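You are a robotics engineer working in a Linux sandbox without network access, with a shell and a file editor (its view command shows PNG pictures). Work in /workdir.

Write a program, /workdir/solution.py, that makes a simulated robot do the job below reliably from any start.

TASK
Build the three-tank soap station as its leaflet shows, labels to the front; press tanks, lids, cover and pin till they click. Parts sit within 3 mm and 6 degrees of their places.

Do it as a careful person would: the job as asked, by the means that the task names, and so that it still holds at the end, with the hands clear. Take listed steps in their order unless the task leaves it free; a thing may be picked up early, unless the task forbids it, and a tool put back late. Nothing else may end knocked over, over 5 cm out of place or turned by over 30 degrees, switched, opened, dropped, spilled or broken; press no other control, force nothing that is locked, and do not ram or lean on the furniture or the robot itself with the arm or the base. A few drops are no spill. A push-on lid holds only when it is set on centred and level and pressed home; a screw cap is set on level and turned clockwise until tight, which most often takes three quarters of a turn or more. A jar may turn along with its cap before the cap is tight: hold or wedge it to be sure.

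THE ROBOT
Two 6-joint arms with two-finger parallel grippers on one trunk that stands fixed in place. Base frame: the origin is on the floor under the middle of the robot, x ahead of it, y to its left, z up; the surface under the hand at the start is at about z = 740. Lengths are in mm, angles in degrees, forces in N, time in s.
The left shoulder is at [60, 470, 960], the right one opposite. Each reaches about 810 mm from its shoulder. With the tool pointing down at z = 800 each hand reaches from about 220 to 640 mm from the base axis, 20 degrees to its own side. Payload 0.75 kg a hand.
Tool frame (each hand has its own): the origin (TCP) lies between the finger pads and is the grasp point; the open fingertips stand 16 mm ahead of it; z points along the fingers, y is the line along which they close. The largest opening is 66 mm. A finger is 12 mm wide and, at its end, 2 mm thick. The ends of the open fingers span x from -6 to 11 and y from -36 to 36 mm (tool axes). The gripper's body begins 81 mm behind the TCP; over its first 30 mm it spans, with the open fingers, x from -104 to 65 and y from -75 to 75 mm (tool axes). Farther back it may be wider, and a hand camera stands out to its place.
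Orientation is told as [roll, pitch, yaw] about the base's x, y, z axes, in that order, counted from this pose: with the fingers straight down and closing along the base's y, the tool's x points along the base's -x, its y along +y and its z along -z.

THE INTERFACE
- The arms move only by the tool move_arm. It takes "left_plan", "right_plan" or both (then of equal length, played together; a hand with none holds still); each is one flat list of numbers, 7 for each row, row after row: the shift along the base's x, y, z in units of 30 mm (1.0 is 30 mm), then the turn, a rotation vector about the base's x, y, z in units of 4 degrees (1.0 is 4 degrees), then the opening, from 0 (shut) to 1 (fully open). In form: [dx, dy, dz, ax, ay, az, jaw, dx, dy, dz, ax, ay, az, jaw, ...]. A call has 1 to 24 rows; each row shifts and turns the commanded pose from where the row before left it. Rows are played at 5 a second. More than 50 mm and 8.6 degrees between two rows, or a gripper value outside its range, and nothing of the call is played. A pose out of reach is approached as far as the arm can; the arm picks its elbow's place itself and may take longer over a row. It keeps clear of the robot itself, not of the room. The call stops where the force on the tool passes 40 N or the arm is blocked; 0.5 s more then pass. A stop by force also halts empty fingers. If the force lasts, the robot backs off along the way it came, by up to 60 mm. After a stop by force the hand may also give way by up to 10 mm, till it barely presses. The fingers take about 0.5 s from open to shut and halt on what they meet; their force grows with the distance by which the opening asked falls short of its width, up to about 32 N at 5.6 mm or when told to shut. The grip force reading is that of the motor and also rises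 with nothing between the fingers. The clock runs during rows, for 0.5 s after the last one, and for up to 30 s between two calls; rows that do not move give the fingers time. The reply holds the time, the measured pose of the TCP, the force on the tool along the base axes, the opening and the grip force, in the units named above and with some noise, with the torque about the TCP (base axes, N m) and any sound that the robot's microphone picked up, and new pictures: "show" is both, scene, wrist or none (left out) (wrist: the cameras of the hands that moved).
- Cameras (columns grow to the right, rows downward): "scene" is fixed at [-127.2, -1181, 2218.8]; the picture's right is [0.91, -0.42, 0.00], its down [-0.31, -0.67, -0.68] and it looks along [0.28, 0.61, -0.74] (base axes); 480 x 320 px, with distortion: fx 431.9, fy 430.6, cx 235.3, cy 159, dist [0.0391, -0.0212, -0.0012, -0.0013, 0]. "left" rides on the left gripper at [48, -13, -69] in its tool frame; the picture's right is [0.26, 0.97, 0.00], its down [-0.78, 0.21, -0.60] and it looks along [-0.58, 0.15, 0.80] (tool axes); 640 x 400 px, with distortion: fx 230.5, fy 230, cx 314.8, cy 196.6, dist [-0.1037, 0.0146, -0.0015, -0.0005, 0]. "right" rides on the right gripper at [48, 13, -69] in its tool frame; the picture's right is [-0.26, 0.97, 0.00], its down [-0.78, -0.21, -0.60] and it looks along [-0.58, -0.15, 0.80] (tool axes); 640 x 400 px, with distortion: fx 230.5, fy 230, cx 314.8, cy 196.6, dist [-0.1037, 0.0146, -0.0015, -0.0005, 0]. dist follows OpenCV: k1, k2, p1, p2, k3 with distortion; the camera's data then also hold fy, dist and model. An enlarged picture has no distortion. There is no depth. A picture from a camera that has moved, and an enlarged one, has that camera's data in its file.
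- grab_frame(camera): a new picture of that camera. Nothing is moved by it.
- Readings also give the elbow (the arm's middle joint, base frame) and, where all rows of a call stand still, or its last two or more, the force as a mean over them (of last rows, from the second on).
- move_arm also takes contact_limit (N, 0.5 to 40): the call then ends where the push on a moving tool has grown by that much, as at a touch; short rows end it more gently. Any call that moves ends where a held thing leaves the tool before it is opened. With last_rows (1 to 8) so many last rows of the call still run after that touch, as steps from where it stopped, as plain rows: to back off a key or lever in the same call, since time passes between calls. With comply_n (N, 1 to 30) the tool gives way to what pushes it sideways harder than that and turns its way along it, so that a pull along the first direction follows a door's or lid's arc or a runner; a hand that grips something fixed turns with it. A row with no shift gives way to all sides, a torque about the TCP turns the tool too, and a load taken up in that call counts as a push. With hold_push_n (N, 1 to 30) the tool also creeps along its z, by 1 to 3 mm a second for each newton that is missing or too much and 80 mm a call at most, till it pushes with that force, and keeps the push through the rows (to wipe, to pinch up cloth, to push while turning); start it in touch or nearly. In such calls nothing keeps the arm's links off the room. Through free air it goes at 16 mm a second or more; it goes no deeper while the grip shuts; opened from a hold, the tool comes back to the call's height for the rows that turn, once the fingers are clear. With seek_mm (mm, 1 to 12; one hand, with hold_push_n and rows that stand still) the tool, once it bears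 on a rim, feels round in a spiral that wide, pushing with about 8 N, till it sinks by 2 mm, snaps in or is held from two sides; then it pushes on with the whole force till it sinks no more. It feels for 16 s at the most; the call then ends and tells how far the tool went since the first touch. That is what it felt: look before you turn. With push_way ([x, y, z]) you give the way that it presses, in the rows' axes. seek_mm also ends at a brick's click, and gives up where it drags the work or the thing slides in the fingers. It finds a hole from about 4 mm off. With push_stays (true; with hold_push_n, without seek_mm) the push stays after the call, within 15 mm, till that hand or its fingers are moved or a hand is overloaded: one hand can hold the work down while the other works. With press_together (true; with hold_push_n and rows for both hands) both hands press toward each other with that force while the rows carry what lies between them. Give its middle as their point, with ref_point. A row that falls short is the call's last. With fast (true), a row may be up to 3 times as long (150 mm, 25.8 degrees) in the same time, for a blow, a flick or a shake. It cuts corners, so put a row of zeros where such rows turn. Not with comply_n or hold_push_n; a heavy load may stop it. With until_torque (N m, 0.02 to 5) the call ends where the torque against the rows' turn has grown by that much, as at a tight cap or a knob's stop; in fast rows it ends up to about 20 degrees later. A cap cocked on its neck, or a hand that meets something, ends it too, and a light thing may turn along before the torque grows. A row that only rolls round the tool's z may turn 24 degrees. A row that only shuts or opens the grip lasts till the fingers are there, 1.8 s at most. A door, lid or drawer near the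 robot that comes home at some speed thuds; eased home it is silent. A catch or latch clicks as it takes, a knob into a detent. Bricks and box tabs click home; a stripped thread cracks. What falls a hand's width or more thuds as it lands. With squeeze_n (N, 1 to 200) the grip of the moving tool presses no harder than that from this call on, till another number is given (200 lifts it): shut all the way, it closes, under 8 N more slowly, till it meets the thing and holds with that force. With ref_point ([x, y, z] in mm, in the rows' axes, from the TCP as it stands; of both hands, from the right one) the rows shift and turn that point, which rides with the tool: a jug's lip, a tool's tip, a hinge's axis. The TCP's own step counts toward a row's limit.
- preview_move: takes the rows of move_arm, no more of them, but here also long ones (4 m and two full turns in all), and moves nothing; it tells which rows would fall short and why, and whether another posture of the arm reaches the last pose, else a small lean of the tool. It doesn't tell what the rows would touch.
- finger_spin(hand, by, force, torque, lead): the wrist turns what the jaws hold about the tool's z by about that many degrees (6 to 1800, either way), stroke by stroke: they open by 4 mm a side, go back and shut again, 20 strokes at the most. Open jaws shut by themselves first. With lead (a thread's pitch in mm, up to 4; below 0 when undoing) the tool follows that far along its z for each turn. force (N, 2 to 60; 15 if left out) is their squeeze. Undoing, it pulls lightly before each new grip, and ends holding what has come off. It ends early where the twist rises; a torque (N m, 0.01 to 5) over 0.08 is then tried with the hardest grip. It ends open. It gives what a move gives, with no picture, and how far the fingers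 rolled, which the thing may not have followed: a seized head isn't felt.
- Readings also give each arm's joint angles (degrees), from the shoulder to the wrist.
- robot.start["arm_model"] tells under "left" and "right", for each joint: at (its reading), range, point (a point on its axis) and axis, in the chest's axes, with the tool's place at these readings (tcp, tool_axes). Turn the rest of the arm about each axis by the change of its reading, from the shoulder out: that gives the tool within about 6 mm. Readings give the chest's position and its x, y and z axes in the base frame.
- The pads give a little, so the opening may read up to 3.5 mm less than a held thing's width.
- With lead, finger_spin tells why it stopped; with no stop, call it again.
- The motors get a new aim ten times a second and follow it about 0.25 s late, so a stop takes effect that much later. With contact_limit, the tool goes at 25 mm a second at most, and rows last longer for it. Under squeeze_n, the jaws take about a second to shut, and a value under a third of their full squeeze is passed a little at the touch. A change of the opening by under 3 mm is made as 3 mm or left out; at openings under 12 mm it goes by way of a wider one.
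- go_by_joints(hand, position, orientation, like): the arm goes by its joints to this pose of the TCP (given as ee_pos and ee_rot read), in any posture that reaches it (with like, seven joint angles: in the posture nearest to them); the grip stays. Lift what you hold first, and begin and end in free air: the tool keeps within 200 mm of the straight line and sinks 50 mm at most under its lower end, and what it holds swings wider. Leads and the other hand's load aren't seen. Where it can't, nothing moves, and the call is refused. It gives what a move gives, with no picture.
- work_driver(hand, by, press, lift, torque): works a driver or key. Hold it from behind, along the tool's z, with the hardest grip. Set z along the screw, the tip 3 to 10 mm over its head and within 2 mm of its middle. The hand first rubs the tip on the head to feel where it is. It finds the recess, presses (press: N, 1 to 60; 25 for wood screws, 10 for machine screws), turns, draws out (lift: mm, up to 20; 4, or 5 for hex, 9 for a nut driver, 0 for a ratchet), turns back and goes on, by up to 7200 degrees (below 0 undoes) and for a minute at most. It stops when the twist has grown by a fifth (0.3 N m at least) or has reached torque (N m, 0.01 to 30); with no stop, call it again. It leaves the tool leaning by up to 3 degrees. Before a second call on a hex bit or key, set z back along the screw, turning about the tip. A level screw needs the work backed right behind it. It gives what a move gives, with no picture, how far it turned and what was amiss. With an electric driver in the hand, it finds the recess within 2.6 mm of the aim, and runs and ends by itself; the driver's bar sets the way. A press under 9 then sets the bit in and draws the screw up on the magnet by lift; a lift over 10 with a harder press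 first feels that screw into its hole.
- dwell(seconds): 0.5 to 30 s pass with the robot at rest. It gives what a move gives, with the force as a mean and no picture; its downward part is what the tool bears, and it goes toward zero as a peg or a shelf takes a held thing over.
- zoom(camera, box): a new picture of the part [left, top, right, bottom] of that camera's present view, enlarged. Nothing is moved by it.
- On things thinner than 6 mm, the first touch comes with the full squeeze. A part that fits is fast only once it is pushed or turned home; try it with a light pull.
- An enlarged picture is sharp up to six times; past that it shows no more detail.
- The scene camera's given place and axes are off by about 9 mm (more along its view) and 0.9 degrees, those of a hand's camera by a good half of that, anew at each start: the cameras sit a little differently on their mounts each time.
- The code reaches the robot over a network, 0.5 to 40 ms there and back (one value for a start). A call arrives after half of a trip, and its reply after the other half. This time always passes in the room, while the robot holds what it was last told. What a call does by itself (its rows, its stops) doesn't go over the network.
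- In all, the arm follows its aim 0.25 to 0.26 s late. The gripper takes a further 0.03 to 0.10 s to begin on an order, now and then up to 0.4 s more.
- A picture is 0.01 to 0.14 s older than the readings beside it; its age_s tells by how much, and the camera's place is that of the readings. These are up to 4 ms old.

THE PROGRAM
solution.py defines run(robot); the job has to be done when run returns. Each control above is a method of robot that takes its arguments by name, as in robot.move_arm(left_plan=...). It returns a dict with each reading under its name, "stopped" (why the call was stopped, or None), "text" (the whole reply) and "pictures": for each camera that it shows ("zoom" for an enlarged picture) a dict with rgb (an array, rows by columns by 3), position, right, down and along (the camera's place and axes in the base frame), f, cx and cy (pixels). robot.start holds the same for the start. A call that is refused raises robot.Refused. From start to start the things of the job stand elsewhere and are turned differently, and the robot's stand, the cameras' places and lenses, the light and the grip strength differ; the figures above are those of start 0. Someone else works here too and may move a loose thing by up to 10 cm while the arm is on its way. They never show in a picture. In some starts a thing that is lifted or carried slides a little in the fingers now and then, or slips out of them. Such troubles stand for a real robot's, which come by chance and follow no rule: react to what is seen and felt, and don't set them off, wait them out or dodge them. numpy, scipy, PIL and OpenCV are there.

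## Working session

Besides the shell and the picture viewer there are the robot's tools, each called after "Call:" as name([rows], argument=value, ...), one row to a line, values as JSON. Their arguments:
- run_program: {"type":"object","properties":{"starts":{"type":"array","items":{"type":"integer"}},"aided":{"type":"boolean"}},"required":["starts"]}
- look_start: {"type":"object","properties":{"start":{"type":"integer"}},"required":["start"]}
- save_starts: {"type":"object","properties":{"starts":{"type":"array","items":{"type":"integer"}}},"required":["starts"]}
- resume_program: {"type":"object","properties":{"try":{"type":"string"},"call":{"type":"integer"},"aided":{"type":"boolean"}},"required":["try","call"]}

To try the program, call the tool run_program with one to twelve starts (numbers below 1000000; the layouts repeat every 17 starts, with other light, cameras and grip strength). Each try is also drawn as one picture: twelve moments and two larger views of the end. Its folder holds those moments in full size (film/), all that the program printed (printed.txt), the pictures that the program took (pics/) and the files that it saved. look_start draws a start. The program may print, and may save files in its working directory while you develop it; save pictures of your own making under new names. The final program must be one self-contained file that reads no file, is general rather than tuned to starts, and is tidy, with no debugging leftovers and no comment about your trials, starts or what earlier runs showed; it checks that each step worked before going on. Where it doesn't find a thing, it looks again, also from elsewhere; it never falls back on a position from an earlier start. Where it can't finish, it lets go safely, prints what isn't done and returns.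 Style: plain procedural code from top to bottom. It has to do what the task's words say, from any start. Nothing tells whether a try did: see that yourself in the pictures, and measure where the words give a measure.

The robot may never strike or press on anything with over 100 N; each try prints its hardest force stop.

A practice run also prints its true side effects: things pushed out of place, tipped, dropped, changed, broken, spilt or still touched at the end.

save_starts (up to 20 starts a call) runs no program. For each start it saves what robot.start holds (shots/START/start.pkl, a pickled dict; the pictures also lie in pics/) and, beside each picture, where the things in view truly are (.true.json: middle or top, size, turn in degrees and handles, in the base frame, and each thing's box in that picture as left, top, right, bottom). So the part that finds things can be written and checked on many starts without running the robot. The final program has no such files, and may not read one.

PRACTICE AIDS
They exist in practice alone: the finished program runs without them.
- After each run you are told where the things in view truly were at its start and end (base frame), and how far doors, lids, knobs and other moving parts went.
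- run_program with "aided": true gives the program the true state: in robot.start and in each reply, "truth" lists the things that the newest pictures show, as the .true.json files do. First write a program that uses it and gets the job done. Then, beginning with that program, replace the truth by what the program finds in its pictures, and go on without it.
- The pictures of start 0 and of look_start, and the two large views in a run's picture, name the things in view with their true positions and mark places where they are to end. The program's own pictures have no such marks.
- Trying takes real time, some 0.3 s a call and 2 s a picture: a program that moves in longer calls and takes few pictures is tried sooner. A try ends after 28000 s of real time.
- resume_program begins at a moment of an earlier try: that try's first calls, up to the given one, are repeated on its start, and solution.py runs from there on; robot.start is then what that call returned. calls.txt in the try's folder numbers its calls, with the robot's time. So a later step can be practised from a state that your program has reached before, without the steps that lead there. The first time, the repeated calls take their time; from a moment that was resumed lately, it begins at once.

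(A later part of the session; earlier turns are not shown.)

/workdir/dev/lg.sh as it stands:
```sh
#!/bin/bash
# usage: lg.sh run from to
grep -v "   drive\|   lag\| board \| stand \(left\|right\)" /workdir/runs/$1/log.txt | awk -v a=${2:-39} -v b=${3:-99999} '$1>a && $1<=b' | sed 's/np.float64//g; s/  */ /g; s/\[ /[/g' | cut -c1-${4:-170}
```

```bash
cd /workdir && dev/lg.sh 024_start4 45 700 150 | grep -v "push [0-9]"
```

```text
51 green push plate [479.1 34.8 756. ] 2112 0.29 51 433 94
51 soap tank [479.1 34.8 756. ] 2112 0.07 -36 982 176
51 soap lid [479.1 34.8 756. ] 2112 0.17 3 496 168
51 green push plate [473.2 -429. 756. ] 2784 0.35 36 266 53
51 soap tank [473.2 -429. 756. ] 2784 0.13 -50 849 179
51 soap lid [473.2 -429. 756. ] 2784 0.56 117 340 0
51 green push plate [587.7 -525.2 756. ] 3888 0.18 -5 292 5
51 soap tank [587.7 -525.2 756. ] 3888 0.38 497 854 0
51 soap lid [587.7 -525.2 756. ] 3888 0.18 6 514 90
51 green push plate [707.7 -0.2 756. ] 256 0.16 -13 318 22
51 green push plate [690.2 178.1 756. ] 816 0.1 -31 335 11
51 blue push plate [408.2 291.1 756. ] 1984 0.55 81 241 92
51 gel tank [408.2 291.1 756. ] 1984 0.11 -33 866 180
51 gel lid [408.2 291.1 756. ] 1984 0.29 23 273 13
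51 blue push plate [593.7 -432.6 756. ] 4368 0.21 6 268 171
51 gel tank [593.7 -432.6 756. ] 4368 0.4 585 1029 0
51 gel lid [593.7 -432.6 756. ] 4368 0.27 26 356 85
51 blue push plate [299.1 -145.5 756. ] 3232 0.26 20 287 91
51 gel tank [299.1 -145.5 756. ] 3232 0.05 -61 912 175
51 gel lid [299.1 -145.5 756. ] 3232 0.24 21 360 14
51 blue push plate [692.9 147. 756. ] 672 0.16 -11 341 100
51 lotion tank [578. -315.9 756. ] 8048 0.51 329 1031 90
51 orange push plate [465.3 -499.9 756. ] 2944 0.31 31 294 69
51 lotion tank [465.3 -499.9 756. ] 2944 0.11 -69 742 175
51 lotion lid [465.3 -499.9 756. ] 2944 0.55 114 333 1
51 orange push plate [480.8 165.7 756. ] 1504 0.38 57 306 4
51 lotion tank [480.8 165.7 756. ] 1504 0.19 214 792 98
51 lotion lid [480.8 165.7 756. ] 1504 0.2 6 335 93
51 orange push plate [378.8 -212. 756. ] 736 0.03 -40 229 53
51 lotion lid [378.8 -212. 756. ] 736 0.02 -62 374 93
51 lock pin [378.1 -210.8 756. ] 816 0.27 35 365 99
51 lock pin [375.2 -170.9 756. ] 448 0.08 -32 312 89
51 drip pan [365.6 -455.7 756. ] 12640 0.18 57 1436 2
51 top cover [365.6 -455.7 756. ] 12640 0.59 301 862 1
51 drip pan [571.5 137.8 756. ] 18096 0.41 535 1515 1
51 top cover [571.5 137.8 756. ] 18096 0.25 12 834 34
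51 gel pump [680.9 150.1 756. ] 1552 0.18 -26 441 87
51 gel pump [347.7 205.8 756. ] 688 0.37 41 327 4
51 gel pump [409.6 137.4 756. ] 720 0.43 78 410 5
51 gel pump [347.7 129.7 756. ] 624 0.32 21 248 4
51 gel pump [702.3 -46.1 756. ] 864 0.16 -37 485 70
51 gel pump [689. 189. 756.] 448 0.09 -65 440 77
51 gel pump [702.4 20.6 756. ] 448 0.23 -4 437 77
51 soap pump [301.1 -107.5 756. ] 1104 0.16 -27 319 73
51 lotion pump [638.2 134.4 756. ] 816 0.13 -20 183 72
51 CHECKPOINT drip pan
58 inspect drip pan 2 0.44 305 121 1
58 plan drip pan [('left', (29.0), 150, 0), ('right', (29.0), 170, 0)]
64 take drip pan 0.44 661 [2.5 1.1 -0.8 0.2 -0.5 -0.3]
64 truth drip pan [6.3 -2.1 -1. ] tilt 0.6 0 yaw -0.7 off 0
68 at grip [-0.1 -0.6 0.3 -0. -0.1 0.2]
69 width 29.1 29.0
73 load drip pan 0.48 500 [-0.9 -0.2 -0. -0. 0.2 0.3] 0.53 [13.4 -0.1 10.7 -0.2 29.9 0.1] 
73 truth drip pan [6.5 -2.8 -1. ] tilt 0.4 0 yaw -0.8 off 0
77 load drip pan 0.46 504 [-0.8 -0.2 0.1 0.1 -0. 0.3] 0.45 [-1. -0.3 0.3 0.2 -0. 0.4] 
77 truth drip pan [3.4 -1.4 -0.8] tilt 0.3 0 yaw -0.4 off 0
83 put [0. -0.4 -1.3 0.1 -0.2 -0.4]
87 plan drip pan [('right', (29.0), 170, 0)]
94 take drip pan 0.58 632 [-0.5 -0.4 -1.3 0.3 -0.5 -0.5]
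94 truth drip pan [3.5 -0.7 -1.4] tilt 0.6 0 yaw -0.2 off 0
99 at grip [0.4 -0.6 -0.3 -0.1 -0.2 -0.1]
100 width 29.1 29.0
105 load drip pan 0.47 473 [-0.4 0.1 -0.6 0.1 -0. -0.1] 0.5 [-0.2 -0.3 -0.9 -0.2 0.1 -0.4] 
105 truth drip pan [3.7 -0.8 -0.9] tilt 0.6 0 yaw -0.7 off 0
109 load drip pan 0.48 962 [-0.2 -0. -0.6 0.1 0.1 -0.1] 0.27 [1.7 -2.2 -7.9 2.4 -5.2 1.3] 
109 truth drip pan [1.9 1.6 -0.8] tilt 0.4 1 yaw -0.5 off [0.4 -2.3 0. ]
112 load drip pan 0.48 964 [-0.2 -0. -0.7 0.1 -0. -0.1] 0.5 [-0.1 -0.3 -0.9 -0.1 0. -0.3] 
112 truth drip pan [2. 0.2 -1.2] tilt 0.3 1 yaw -0.8 off [0.4 -2.3 0. ]
125 seat drip pan 0.54 2126 641 [-2. -2.1 -0.6 -0.5 0.1 -0.6] [0.5 0.1 -0.4]
125 truth drip pan [0.9 -0.6 -1. ] tilt 0.6 0 yaw -1.2 off [0.3 -1.2 0. ]
129 seat drip pan 0.56 1937 618 [-0.6 -1.5 -1. 0.2 -0. 0.4] [-0.2 0. 0.1]
129 truth drip pan [1.5 -0.4 -1. ] tilt 0.2 0 yaw -0.2 off [0.6 -1.4 0. ]
129 CHECKPOINT lotion pump
139 inspect lotion pump 2 0.39 50 -6 4
139 plan lotion pump [('right', (16.0), 150, 0)]
146 take lotion pump 0.22 164 [0.3 -0.9 0. 0. -0. -0. ]
146 TROUBLE the lotion pump does not lie as it did
146 CHECKPOINT soap pump
155 inspect soap pump 2 0.39 49 -21 4
155 plan soap pump [('right', (16.0), 130, 0)]
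161 take soap pump 0.37 167 [0.6 0.8 1.7 -0.1 -0.1 0.1]
161 truth soap pump [2.3 1.5 -0.2] tilt 3.7 0 yaw 52.8 off [1.1 -1.4 0. ]
166 at grip [-0.5 -1.7 -0.9 -0.4 -0. 0.1]
167 width 14.6 16.0
175 load soap pump 0.25 220 [0.2 -0.1 0.2 0. -0.2 -0. ] 0.65 [-1.8 -0.4 1.4 0.2 -4.8 -0.3] SLID
175 truth soap pump [2.7 1.6 0.5] tilt 2.1 2 yaw 54.2 off [1.1 -1.4 0. ]
179 load soap pump 0.55 436 [-0.1 -0. 0.3 -0. -0.1 0. ] 0.55 [-0.1 -0.1 0.5 -0. -0.1 0.1] 
179 truth soap pump [0.1 0.2 -0.2] tilt 0.9 1 yaw 54.1 off [1.1 -1.5 0. ]
183 load soap pump 0.54 437 [-0.2 -0. 0.4 -0. -0.2 0. ] 0.54 [-0.2 -0. 0.7 -0.1 -0. 0.1] 
183 truth soap pump [0.1 -0.2 -0.3] tilt 0.4 0 yaw 53.5 off [1.2 -1.5 0. ]
187 above [0.7 1.2 1.2 0.1 0. 0.2]
201 seat soap pump 0.55 338 105 [-0.4 -0.4 -0. -0. 0. -0.1] [0.3 0.1 -0.2]
201 truth soap pump [0.5 -0.4 -0.2] tilt 0.0 0 yaw 54.3 off [1.3 -1.9 0. ]
201 CHECKPOINT gel pump
209 inspect gel pump 2 0.58 143 -59 1
209 plan gel pump [('right', (16.0), 130, 0)]
216 take gel pump 0.6 196 [-0.8 -1.8 -0.1 0.1 0.1 0. ]
216 truth gel pump [2.3 -0.1 -0.1] tilt 0.1 0 yaw 58.9 off [1.2 -2.1 0. ]
219 at grip [0.5 0.1 -0.1 -0.2 0. -0.3]
220 width 14.6 16.0
226 load gel pump 0.52 126 [1.2 0. 0.8 0. 0.1 0. ] 0.64 [1.4 -0.3 0.8 0.3 0.4 0.4] SLID
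226 truth gel pump [2.2 -0.2 -0.1] tilt 0.6 1 yaw 59.2 off [1.2 -2.1 0. ]
232 load gel pump 0.46 258 [0.2 -0.1 0.3 -0. 0.2 -0. ] 0.45 [0.2 -0.9 1.2 0.5 0.9 0.5] 
232 truth gel pump [-1.3 0.5 0.9] tilt 1.0 1 yaw 58.8 off [0.9 -2.2 0. ]
235 load gel pump 0.6 258 [0.3 -0.1 0.2 -0. 0.2 -0. ] 0.58 [0.3 -0.2 0.5 0.1 0.4 -0. ] 
235 truth gel pump [-1.4 -0.6 0.3] tilt 0.8 1 yaw 58.8 off [0.7 -2.2 0. ]
237 above [-0.2 -0. -0.2 0.2 -0.1 -0.2]
252 seat gel pump 0.53 320 92 [-0.1 -0.6 -0.3 0.1 0.2 0.3] [-0. -0. 0.]
252 truth gel pump [-0.7 0.4 -0.3] tilt 0.3 0 yaw 58.6 off [0.6 -1.5 0. ]
252 CHECKPOINT lotion pump
261 inspect lotion pump 2 0.36 40 -5 5
261 plan lotion pump [('right', (16.0), 150, 0)]
268 take lotion pump 0.2 174 [-0.2 -0.6 0. 0. -0. -0. ]
268 TROUBLE the lotion pump does not lie as it did
268 CHECKPOINT lotion pump
276 inspect lotion pump 2 0.57 107 0 1
276 plan lotion pump [('right', (16.0), 130, 0)]
282 take lotion pump 0.38 173 [0.1 0.6 0.8 -0.1 -0. -0. ]
282 truth lotion pump [3.2 0.4 -1.2] tilt 0.1 0 yaw -74.9 off [0.4 -1.2 0. ]
289 at grip [0.2 -0.9 0. -0.2 0.2 0.2]
290 width 14.6 16.0
298 load lotion pump 0.28 131 [0.4 -0.1 0.1 0. 0.1 -0. ] 0.63 [1.9 0.2 -1. -0.2 0.9 -0.2] SLID
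298 truth lotion pump [3.8 0.7 0.7] tilt 0.3 0 yaw -74.9 off [0.4 -1.2 0. ]
304 load lotion pump 0.46 264 [0.2 -0. 0.3 -0. 0.2 -0. ] 0.47 [0.3 -0.1 0.8 -0. 0.7 0.1] 
304 truth lotion pump [-0.4 -0.2 0.8] tilt 0.7 1 yaw -75.1 off [0.1 -1.4 0. ]
307 load lotion pump 0.51 264 [0.2 -0. 0.3 0. 0.2 0. ] 0.52 [0.3 -0.1 0.5 -0. 0.4 0.1] 
307 truth lotion pump [0.1 -0.2 0.7] tilt 0.6 1 yaw -74.8 off [0.1 -1.5 0. ]
310 above [-0.6 -0.1 -0.4 -0.1 0.1 0.1]
324 seat lotion pump 0.47 326 74 [0. -0.4 -0.2 0.1 0.3 0.1] [-0.1 -0. 0.1]
324 truth lotion pump [0. 0.5 -0.1] tilt 0.4 0 yaw -75.6 off [0.4 -1.5 0. ]
324 CHECKPOINT orange push plate
333 inspect orange push plate 2 0.38 94 1 0
333 plan orange push plate [('left', (44.0), 160, 0), ('right', (44.0), 140, 0)]
340 take orange push plate 0.76 84 [-1.4 -1.9 -0.5 0.1 -0.1 0.2]
340 truth orange push plate [2.3 -1.2 -0.5] tilt 0.1 0 yaw -0.7 off [0.5 -1.6 0. ]
344 at grip [0.5 -0.1 0.1 -0.3 -0.2 0.4]
345 width 43.2 44.0
348 load orange push plate 0.36 137 [1.2 -0. 0.8 -0. 0.1 0.1] 0.48 [1.2 -0. 0.8 0.1 0. 0.5] SLID
348 truth orange push plate [2.3 -1. -1.7] tilt 0.4 0 yaw -0.2 off [0.5 -1.6 0. ]
353 load orange push plate 0.29 137 [-0.3 -0.1 0.6 -0. -0.1 0.2] 0.61 [-2.1 -0.2 4.8 0.8 0.3 -0. ] SLID
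353 truth orange push plate [1. 1.1 -1.2] tilt 1.2 0 yaw -0.7 off [0.5 -1.6 0. ]
356 put [-0.8 2.2 -1.1 0.5 0.1 -0.3]
360 plan orange push plate [('right', (44.0), 140, 0)]
367 take orange push plate 0.03 161 [-0.7 -0.1 -0. 0. -0. 0.1]
367 TROUBLE the orange push plate does not lie as it did
367 CHECKPOINT green push plate
377 inspect green push plate 2 0.35 86 -11 90
377 CHECKPOINT blue push plate
383 inspect blue push plate 2 0.44 93 61 92
383 plan blue push plate [('left', (44.0), 130, 0), ('right', (44.0), 160, 0)]
389 take blue push plate 0.56 161 [0.7 0.4 -0.3 -0.1 0. 0.3]
389 truth blue push plate [5.6 -1.3 -0.6] tilt 90.0 90 yaw -1.0 off [0.5 -1.3 0. ]
394 at grip [0.3 -0.6 0.3 -0.2 0.1 -0. ]
395 width 43.2 44.0
398 load blue push plate 0.47 161 [-0.4 0. 0.4 -0.1 0.1 0. ] 0.59 [-0.7 0.1 0.8 -0.1 -0. 0.3] SLID
398 truth blue push plate [5.6 -0.8 -0.4] tilt 90.4 90 yaw -1.3 off [0.5 -1.3 0. ]
404 load blue push plate 0.49 161 [0.2 0. 0.2 -0. -0. 0. ] 0.49 [0.2 0.1 0.3 -0.1 -0.1 -0. ] 
404 truth blue push plate [1.2 -1.5 -0.9] tilt 0.2 0 yaw -0.7 off [0.5 -1.3 0. ]
406 put [0.9 -0.9 1.3 -0.3 -0.3 0. ]
410 plan blue push plate [('right', (44.0), 160, 0)]
417 take blue push plate 0.0 84 [0. 0. 0. -0. -0. -0.]
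417 TROUBLE the blue push plate does not lie as it did
417 CHECKPOINT orange push plate
424 inspect orange push plate 2 0.07 -46 -47 49
428 inspect orange push plate 3 0.08 -68 -85 85
428 TROUBLE the orange push plate is not where it seemed to be
428 CHECKPOINT green push plate
438 orange push plate [341.6 -1.6 756. ] 2352 0.47 40 151 89
438 orange push plate [698.3 171.9 756. ] 784 0.06 -10 63 90
438 nudge green push plate left [0. 49. 0.] 23.26
449 nudged [0.3 -3.9 1. -0.2 0. -0.1] [6.6 -6.9 -1.2]
451 CHECKPOINT blue push plate
462 green push plate [478.1 73.7 756. ] 2160 0.35 53 303 92
462 green push plate [706.7 -1. 756. ] 304 0.11 -19 292 76
462 green push plate [690.7 177.3 756. ] 688 0.13 -11 171 87
470 inspect blue push plate 2 0.15 -17 -26 91
473 inspect blue push plate 3 0.14 -32 -68 92
473 TROUBLE the blue push plate is not where it seemed to be
473 CHECKPOINT orange push plate
484 blue push plate [427.8 -71.3 756. ] 2000 0.43 46 202 90
484 blue push plate [696.1 151.5 756. ] 864 0.15 -6 192 4
484 blue push plate [682.1 -79.7 756. ] 384 0.09 -13 137 91
490 inspect orange push plate 2 0.5 122 46 90
490 plan orange push plate [('left', (44.0), 120, 0), ('left', (44.0), 160, 0), ('right', (44.0), 150, 0)]
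496 vanished orange push plate
496 TROUBLE something has been moved
496 CHECKPOINT green push plate
507 orange push plate [370.5 -62.7 756. ] 1472 0.51 32 108 91
507 orange push plate [693.8 -45.4 756. ] 768 0.18 -1 121 14
507 orange push plate [698. 166.3 756. ] 640 0.15 -6 155 10
517 inspect green push plate 2 0.31 68 -4 89
517 plan green push plate [('left', (44.0), 170, 90), ('left', (44.0), 140, 0), ('right', (44.0), 160, 0)]
522 take green push plate 0.42 224 [-2.8 -0. -0.3 0.1 -0. 0.2]
522 truth green push plate [2. -0.7 -0.5] tilt 90.0 90 yaw -0.7 off [0.5 -2.1 0. ]
528 at grip [1.8 -1.6 3.6 -0.4 -0.4 -0.3]
529 width 42.9 44.0
532 load green push plate 0.31 215 [-0.3 -0.2 -0. -0. 0.1 0.2] 0.39 [-0.2 -0.5 -0. 0.1 0.3 0.7] SLID
532 truth green push plate [1.3 -1.5 -0.6] tilt 89.7 90 yaw -0.4 off [0.5 -2.1 0. ]
535 load green push plate 0.39 214 [-0. -0.1 0.1 0. 0.2 0.1] 0.4 [0. -0.1 0.1 0. 0.5 0.1] 
535 truth green push plate [3.7 -2.1 -0.3] tilt 89.0 89 yaw -0.7 off [0.5 -2.1 0. ]
540 put [-0. 0.8 -0.3 0.2 0.1 0.2]
544 plan green push plate [('left', (44.0), 140, 0), ('right', (44.0), 160, 0)]
549 take green push plate 0.53 161 [-0.1 -0.3 0.3 -0.1 -0.1 -0.1]
549 truth green push plate [4. -2.1 -0. ] tilt 90.1 90 yaw -0.7 off [0.5 -2. 0. ]
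551 at grip [0.1 -0.7 0.3 -0.1 0.3 0.3]
552 width 43.2 44.0
555 load green push plate 0.33 148 [0.1 0. -0.1 -0.1 -0.2 0.1] 0.49 [-0.2 0.1 -0. -0.3 -0.7 0.4] SLID
555 truth green push plate [3.4 -2.9 0.9] tilt 91.1 90 yaw -0.6 off [0.5 -2. 0. ]
559 load green push plate 0.35 148 [0.2 0. 0.4 0. 0.3 -0.1] 0.36 [0. 0.2 0.9 -0.1 0.4 -0.2] 
559 truth green push plate [1.1 0.9 -1.5] tilt 0.4 1 yaw -0.4 off [0.5 -2.1 0. ]
565 put [-0.3 0.1 -1.2 0.2 -0.1 -0.2]
569 plan green push plate [('right', (44.0), 160, 0)]
576 take green push plate 0.54 161 [-0.8 1.5 0. 0.1 -0. -0. ]
576 truth green push plate [1.5 2.6 0. ] tilt 0.1 0 yaw -0.6 off [0.4 -2.2 0. ]
578 at grip [0.1 0. 0.3 0.2 -0. 0. ]
579 width 43.2 44.0
582 load green push plate 0.37 159 [-1.2 -0.1 -0.1 -0. -0.3 0.1] 0.5 [-1.4 -0.4 0.5 0.2 0.6 0.3] SLID
582 truth green push plate [1.8 2.6 -0.1] tilt 0.8 1 yaw -0.2 off [0.4 -2.2 0. ]
586 load green push plate 0.44 317 [0.1 0.1 0.1 -0.1 -0.3 0.1] 0.45 [0.1 0.3 -0. -0.5 -0.6 0. ] 
586 truth green push plate [2. 1.1 -0.5] tilt 0.5 0 yaw -0.8 off [0.5 -2.2 0. ]
589 load green push plate 0.46 319 [1.3 0.2 0.8 -0.2 0.7 0.1] 0.47 [1.3 0.2 1. -0.3 1.2 0.1] 
589 truth green push plate [1. 0.5 -0.6] tilt 1.4 2 yaw -0.6 off [0.5 -2.2 0. ]
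593 above [0.5 0.6 0.1 0.3 0.1 0.2]
597 above [0.4 -0.1 -0.7 -0.1 -0. -0.1]
609 seat green push plate 0.45 396 100 [2. -0.2 -0.8 -0. -3.5 0.3] [-0.9 -0.2 0.7]
609 truth green push plate [0.4 -0.1 -0.1] tilt 3.5 4 yaw -0.2 off [0.2 -2.1 0. ]
609 CHECKPOINT blue push plate
615 inspect blue push plate 2 0.37 67 -2 90
615 TROUBLE no grip takes the blue push plate to its seat
615 CHECKPOINT orange push plate
621 inspect orange push plate 2 0.47 107 55 91
621 plan orange push plate [('right', (44.0), 110, 0)]
626 take orange push plate 0.82 106 [0.9 0.7 -0.5 -0. 0. 0.7]
626 truth orange push plate [0.7 1.1 -0.8] tilt 90.0 90 yaw -0.9 off [0.5 -1.8 0. ]
631 at grip [-0.8 0.5 -0. 0.2 0.2 0.2]
632 width 43.2 44.0
635 load orange push plate 0.65 106 [0.9 -0.3 -1.1 0.2 0.3 -0.2] 0.79 [1.2 -0.4 -1.7 0.3 1. -0.2] SLID
635 truth orange push plate [0.9 1.3 0. ] tilt 90.9 90 yaw -0.4 off [0.5 -1.8 0. ]
640 load orange push plate 0.6 212 [-0. -0.2 1. 0.2 -0. 0. ] 0.67 [-0.1 -0.3 1.2 1.3 0.2 0.5] 
640 truth orange push plate [1.1 0.4 0.4] tilt 0.3 1 yaw -0.7 off [0.6 -1.9 0. ]
643 load orange push plate 0.62 212 [0.1 -0.2 1. 0.2 -0. -0. ] 0.67 [0. -0.3 1.2 1.2 0.3 0.4] 
643 truth orange push plate [0.7 0. -0.4] tilt 0.2 1 yaw -0.4 off [0.7 -1.9 0. ]
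647 above [-0.3 -0.4 -0.7 -0.2 -0. 0.1]
659 seat orange push plate 0.41 396 83 [1.7 -0.1 -0.8 0.1 -3.1 0.2] [-0.8 -0.2 0.6]
659 truth orange push plate [-0.4 -0.1 -0.2] tilt 3.1 4 yaw -0.2 off [1. -1.9 0. ]
659 CHECKPOINT blue push plate
666 inspect blue push plate 2 0.36 65 41 90
669 inspect blue push plate 3 0.4 122 62 90
669 TROUBLE no grip takes the blue push plate to its seat
669 CHECKPOINT blue push plate
675 inspect blue push plate 2 0.32 49 -16 89
675 TROUBLE no grip takes the blue push plate to its seat
675 CHECKPOINT blue push plate
681 inspect blue push plate 2 0.34 54 -14 90
681 TROUBLE no grip takes the blue push plate to its seat
681 CHECKPOINT blue push plate
687 inspect blue push plate 2 0.33 50 10 89
687 TROUBLE no grip takes the blue push plate to its seat
691 CHECKPOINT end
```

```bash
cd /workdir; wc -l src/*; cat src/10_geom.py src/20_shapes.py
```

```text
   213 src/10_geom.py
   102 src/20_shapes.py
    65 src/25_arm.py
   276 src/30_vision.py
   169 src/40_motion.py
   119 src/45_calib.py
   159 src/50_route.py
    86 src/55_kinds.py
   387 src/60_find.py
   275 src/70_plan.py
   454 src/80_work.py
    35 src/90_main.py
  2340 total
import contextlib
import functools
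import itertools
from types import SimpleNamespace as Record

import cv2
import numpy as np
from scipy.optimize import least_squares
from scipy.spatial import ConvexHull
from scipy.spatial.transform import Rotation

# ----------------------------------------------------------------------------
# Rigid poses (4 x 4, mm) and small steps (3 shifts in mm, 3 turns in degrees)
# ----------------------------------------------------------------------------

DEG = np.pi / 180
EX, EY, EZ = np.eye(3)


def unit(v):
    return v / np.maximum(np.linalg.norm(v, axis=-1, keepdims=True), 1e-9)


def turn(axis, degrees):
    """Rotation matrices; like the helpers below, it also takes stacks."""
    vector = np.asarray(axis, float) * (np.asarray(degrees, float)[..., None] * DEG)
    return Rotation.from_rotvec(vector.reshape(-1, 3)).as_matrix().reshape(*vector.shape, 3)


def rotvec(R):
    return Rotation.from_matrix(R.reshape(-1, 3, 3)).as_rotvec().reshape(R.shape[:-1]) / DEG


def pose(position=(0, 0, 0), R=np.eye(3)):
    T = np.zeros((*np.broadcast_shapes(np.shape(position)[:-1], R.shape[:-2]), 4, 4))
    T[..., :3, :3], T[..., :3, 3], T[..., 3, 3] = R, position, 1
    return T


def inv(T):
    R = np.swapaxes(T[..., :3, :3], -1, -2)
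    return pose(-(R @ T[..., :3, 3:])[..., 0], R)


def apply(T, points):
    origin = T[..., :3, 3] if T.ndim == 2 or np.ndim(points) == 1 else T[..., None, :3, 3]
    return np.asarray(points, float) @ np.swapaxes(T[..., :3, :3], -1, -2) + origin


def shifted(T, shift):
    return pose(T[..., :3, 3] + shift, T[..., :3, :3])


def stepped(T, step):
    """T shifted, and turned about its own origin, in the axes of its parent frame."""
    step = np.asarray(step, float)
    return pose(T[..., :3, 3] + step[..., :3], turn(step[..., 3:], 1) @ T[..., :3, :3])


def step_between(A, B):
    R = B[..., :3, :3] @ np.swapaxes(A[..., :3, :3], -1, -2)
    return np.concatenate([B[..., :3, 3] - A[..., :3, 3], rotvec(R)], -1)


def gap(A, B):
    """Distance and angle between two poses."""
    step = step_between(A, B)
    return np.linalg.norm(step[..., :3], axis=-1), np.linalg.norm(step[..., 3:], axis=-1)


def tilt_of(T):
    return np.arccos(np.clip(T[2, 2], -1, 1)) / DEG


def covariance(*sigmas):
    return np.diag(np.array(sigmas, float) ** 2)


def information(*sigmas):
    return np.linalg.inv(covariance(*sigmas))


# ----------------------------------------------------------------------------
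# Shapes: unions of convex solids, with lines drawn on their faces
# ----------------------------------------------------------------------------

def solid(points, bevel=0.0):
    points = np.array(points, float)
    hull = ConvexHull(points)
    rounded = np.round(hull.equations * [1e3, 1e3, 1e3, 20]) + 0.0
    _, first, face = np.unique(rounded, axis=0, return_index=True, return_inverse=True)
    face, planes, edges = face.ravel(), hull.equations[first], []
    for i, neighbours in enumerate(hull.neighbors):
        for k, j in enumerate(neighbours):
            n1, n2 = planes[face[i], :3], planes[face[j], :3]
            if i < j and n1 @ n2 < 0.9999:
                edges.append((*np.delete(hull.simplices[i], k), n1, n2))
    return Record(points=points, planes=planes, edges=edges, bevel=bevel, triangles=points[hull.simplices],
                  low=points.min(0), high=points.max(0))


def box(x0, x1, y0, y1, z0, z1, bevel=0.0):
    return solid(list(itertools.product((x0, x1), (y0, y1), (z0, z1))), bevel)


def circle(x, y, z, radius, n=20):
    a = np.arange(n) * 2 * np.pi / n
    return np.c_[x + radius * np.cos(a), y + radius * np.sin(a), np.full(n, float(z))]


def lathe(x, y, *profile):
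    """A round solid from (radius, height) pairs."""
    return solid(np.vstack([circle(x, y, z, r) for r, z in profile]))


def rectangle(x0, x1, y0, y1, z):
    return [(x0, y0, z), (x1, y0, z), (x1, y1, z), (x0, y1, z)]


def outline(points, normal=EZ):
    """A closed line on a face, such as the rim of a hole or of a label."""
    n = len(points)
    edges = [(i, (i + 1) % n, np.array(normal, float), np.array(normal, float)) for i in range(n)]
    return Record(points=np.array(points, float), planes=None, edges=edges, bevel=0.0)


def depth_outside(planes, points):
    """For each point and solid, a lower bound of the distance (below zero inside)."""
    flat = points @ planes.flat[:, :3].T + planes.flat[:, 3]
    return np.maximum.reduceat(flat, planes.starts, axis=-1)


def stack_planes(blocks):
    return Record(flat=np.vstack(blocks), starts=np.cumsum([0] + [len(b) for b in blocks[:-1]]))


def make_shape(parts, spacing, slop=0.0):
    """Samples every edge of the parts that is not buried in, or flush with, another part.
    The slop is how far (mm) the edges in a picture may be from those of the shape."""
    solids = [p for p in parts if p.planes is not None]
    planes = stack_planes([p.planes for p in solids])
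    corners, rows, offset = np.vstack([p.points for p in parts]), [], 0
    for part in parts:
        for a, b, n1, n2 in part.edges:
            n = max(1, round(np.linalg.norm(part.points[a] - part.points[b]) / spacing))
            drawn = part.planes is None
            rows += [(a + offset, b + offset, (k + 0.5) / n, *n1, *n2, part.bevel, drawn)
                     for k in range(n)]
        offset += len(part.points)
    rows = np.array(rows)
    a, b = corners[rows[:, 0].astype(int)], corners[rows[:, 1].astype(int)]
    points, n1, n2, drawn = a + (b - a) * rows[:, 2:3], rows[:, 3:6], rows[:, 6:9], rows[:, 10] > 0
    along1, along2 = unit(n2 - n1 * np.sum(n1 * n2, 1)[:, None]), unit(n1 - n2 * np.sum(n1 * n2, 1)[:, None])

    def inside(p):
        return depth_outside(planes, p).min(1) < 0

    covered1, covered2 = inside(points + 0.1 * n1 - 0.2 * along1), inside(points + 0.1 * n2 - 0.2 * along2)
    beyond = inside(points + 0.1 * unit(n1 + n2))
    keep = drawn | ~((covered1 & covered2) | ((covered1 | covered2) & ~beyond))
    return Record(points=points[keep], tangent=unit(b - a)[keep], n1=n1[keep], n2=n2[keep],
                  bevel=rows[keep, 9], smooth=((np.sum(n1 * n2, 1) > 0.85) & ~drawn)[keep],
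                  source=rows[keep, :3], corners=corners, solids=solids, planes=planes, slop=slop,
                  low=corners.min(0), high=corners.max(0), centre=(corners.min(0) + corners.max(0)) / 2,
                  radius=np.linalg.norm(np.ptp(corners, axis=0)) / 2)


def ray_hits(shape, start, ends, far=1.0):
    """Which lines from one point toward the ends pass through the shape."""
    flat, starts = shape.planes.flat, shape.planes.starts
    slope = (ends - start) @ flat[:, :3].T
    slope[np.abs(slope) < 1e-9] = 1e-9
    t = -(flat[:, :3] @ start + flat[:, 3]) / slope
    enter = np.maximum.reduceat(np.where(slope < 0, t, 0.0), starts, axis=1)
    leave = np.minimum.reduceat(np.where(slope > 0, t, far), starts, axis=1)
    return (enter < leave).any(1)


def surface_points(solids, spacing):
    """Points about that far apart on the solids: their corners, then their edges, then their faces."""
    rims, faces = [s.points for s in solids], []
    for a, b in [s.points[list(edge[:2])] for s in solids for edge in s.edges]:
        rims.append(np.linspace(a, b, int(1.5 * np.linalg.norm(b - a) / spacing) + 2))
    for a, b, c in np.vstack([s.triangles for s in solids]):
        n = int(2 * max(np.linalg.norm(b - a), np.linalg.norm(c - a), np.linalg.norm(c - b)) / spacing) + 1
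        i, j = np.triu_indices(n + 1)
        faces.append(a + np.outer(i, b - a) / n + np.outer(j - i, c - a) / n)
    points = np.vstack(rims + faces)
    return points[np.unique(np.round(points / spacing) + 0.0, axis=0, return_index=True)[1]]


def box_gap(shape, columns):
    return np.maximum(shape.low[:, None] - columns, columns - shape.high[:, None]).max(0)


def clearance(points, slack, obstacles, enough=15.0):
    """For each set of points, the least distance from the obstacles, less each point's slack."""
    least, count = np.full(len(points), enough), points.shape[1]
    columns, reach = np.ascontiguousarray(points.transpose(2, 0, 1)), enough + np.broadcast_to(slack, count)
    low, high = columns.min(2).T, columns.max(2).T
    for shape, T in obstacles:
        middle = apply(T, shape.centre)
        sets = np.flatnonzero(np.linalg.norm(middle - np.clip(middle, low, high), axis=1) < shape.radius + reach.max())
        if len(sets) == 0:
            continue
        local = T[:3, :3].T @ (columns[:, sets].reshape(3, -1) - T[:3, 3:])
        near = np.flatnonzero(box_gap(shape, local) < np.tile(reach, len(sets)))
        local, row, spare = local[:, near], sets[near // count], reach[near % count]
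        for piece in shape.solids if len(near) else ():
            if (close := box_gap(piece, local) < spare).any():
                distance = (piece.planes[:, :3] @ local[:, close] + piece.planes[:, 3:]).max(0)
                np.minimum.at(least, row[close], distance - spare[close] + enough)
    return least


# ----------------------------------------------------------------------------
# The kit. Each part's frame is as it sits in the stand: x to the back, z up
# ----------------------------------------------------------------------------

RACK_HOLES = (205, 280, 355)


def stand_parts():
    parts = [box(-40, 40, -108, 108, 0, 10, 0.8), box(32, 40, -93, 93, 10, 20, 0.5),
             box(-32, 32, -94, 94, 62, 78), box(-18, -13, -94, 94, 78, 81.8), box(23, 28, -94, 94, 78, 81.8)]
    for side in (-1, 1):
        parts += [box(-21.5, 31.5, 94 * side, 108 * side, 10, 200, 0.3), outline(circle(5, 101 * side, 200, 4.45))]
    for y in (-60, 0, 60):
        parts += [outline(circle(5, y, 78, 10.4)), outline(rectangle(-28, -22, y - 15.6, y + 15.6, 78))]
    for y in (-90, -30, 30, 90):
        section = ((-3.4, 78), (3.4, 78), (-3.4, 90), (3.4, 90), (0, 98))
        parts.append(solid([(x, y + dy, z) for x in (-10, 20) for dy, z in section]))
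    return parts


def board_parts():
    """The board round the stand's first place, with the holders that the parts come in."""
    parts = [box(-184, 133.5, -418.5, 418.5, -10, 0, 1.5), box(-168, -132, 180, 380, 0, 34, 0.5),
             box(-62, -58, 165, 395, 0, 32), lathe(-155, -125, (11.5, 0), (11.5, 14.5))]
    parts += [box(-155, -105, y - 4.5, y + 4.5, 0, 18) for y in (-340, -220)]
    return parts + [outline(circle(-150, y, 34, 10.4)) for y in RACK_HOLES]


def walls(x, y, thickness, z0, z1):
    return [box(-x, thickness - x, -y, y, z0, z1), box(x - thickness, x, -y, y, z0, z1),
            box(-x, x, -y, thickness - y, z0, z1), box(-x, x, y - thickness, y, z0, z1)]


def pan_parts():
    floor = solid([(x, y * side, z) for x, y in ((-36, 92.5), (31, 92.5), (36, 87.5)) for side in (-1, 1) for z in (0, 4)])
    return [floor, box(-61.3, -36, -14.5, 14.5, 0, 16, 1.0), *walls(36, 89.3, 2.5, 4, 12)]


def pump_parts():
    return [lathe(0, 0, (3, 0), (3, 8)), lathe(0, 0, (8, 8), (10, 10), (10, 32)), lathe(0, 0, (15, 32), (15, 35.7)),
            lathe(0, 0, (8, 35.7), (8, 50), (6, 52)), lathe(0, 0, (8.1, 41.5), (8.1, 44))]


def plate_parts():
    tongue = solid([(x, y * side, z) for y, z in ((15, 28), (15, 15.8), (13, 12.9)) for side in (-1, 1) for x in (4.7, 9.6)])
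    return [box(-9.8, -0.5, -22, 22, 0, 28, 1.2), box(-9.8, 9.7, -22, 22, 28, 36, 1.2), tongue]


def tank_parts():
    label = [(-23, y, z) for y, z in ((-20, 41), (20, 41), (20, 69), (-20, 69))]
    return [box(-23, 23, -26, 26, 0, 4), *walls(23, 26, 2.3, 4, 98), outline(label, -EX),
            outline(circle(0, 0, 0, 8.2), -EZ), outline(circle(0, 0, 4, 8.2))]


def lid_parts():
    return [box(-23, 23, -26, 26, 6.3, 17, 1.4), box(-20, 20, -23, 23, 0, 6.3, 1.0)]


def cover_parts():
    pegs = [lathe(0, y, (2.8, 0), (4, 2), (4, 12)) for y in (-101, 101)]
    boss = [lathe(0, 0, (9.8, 22), (9.8, 35.5)), outline(circle(0, 0, 35.5, 4.4))]
    return [box(-25, 25, -107.8, 107.8, 12, 21.8, 1.5), *boss, *pegs]


def pin_parts():
    flag = box(-3, 3, -12.6, 12.6, 13.9, 35.3, 1.8)
    return [lathe(0, 0, (2.4, 0), (3.9, 1.4), (3.9, 10.8)), lathe(0, 0, (6.9, 10.8), (6.9, 13.9)), flag]


def finger_parts(side):
    """One finger with its tip's inner face at y = 0, in the tool's frame."""
    def inner(z):
        return 0.1 * (16 - z)

    wedge = [(x, y, 16) for x in (-2, 8.1) for y in (0, 1.65)] + [(-14, 25.5, -37.5)]
    wedge += [(x, y, z) for x, z in ((18.7, -37.5), (18.7, -55), (-27.3, -55)) for y in (inner(z), 25.5)]
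    knuckle = [(x, y, z) for x, z, _ in circle(18.3, -49.4, 0, 9.1, 16) for y in (inner(z), 25.5)]
    window = [(x, inner(z), z) for x, z in ((1.85, -1.2), (10.2, -43.4), (-15.4, -49.1))]
    mirror = np.array([1, side, 1])
    return [solid(wedge * mirror), solid(knuckle * mirror), box(-15, 19.4, 7.3 * side, 25.5 * side, -81, -55),
            outline(window * mirror, (0, -side, 0))]


def moved_parts(parts, shift):
    return [outline(p.points + shift, p.edges[0][2]) if p.planes is None else solid(p.points + shift, p.bevel)
            for p in parts]


def fingers_shape(width):
    return make_shape([p for side in (-1, 1) for p in moved_parts(finger_parts(side), side * width / 2 * EY)], 1.5)


STAND = make_shape(stand_parts(), 3)
BOARD = make_shape(board_parts(), 5)
HOLDERS = make_shape(board_parts()[1:], 50)
FINGERS = {side: make_shape(finger_parts(side), 20) for side in (-1, 1)}


def finger_blockers(T, width):
    return [(FINGERS[side], T @ pose(side * width / 2 * EY)) for side in (-1, 1)]
```

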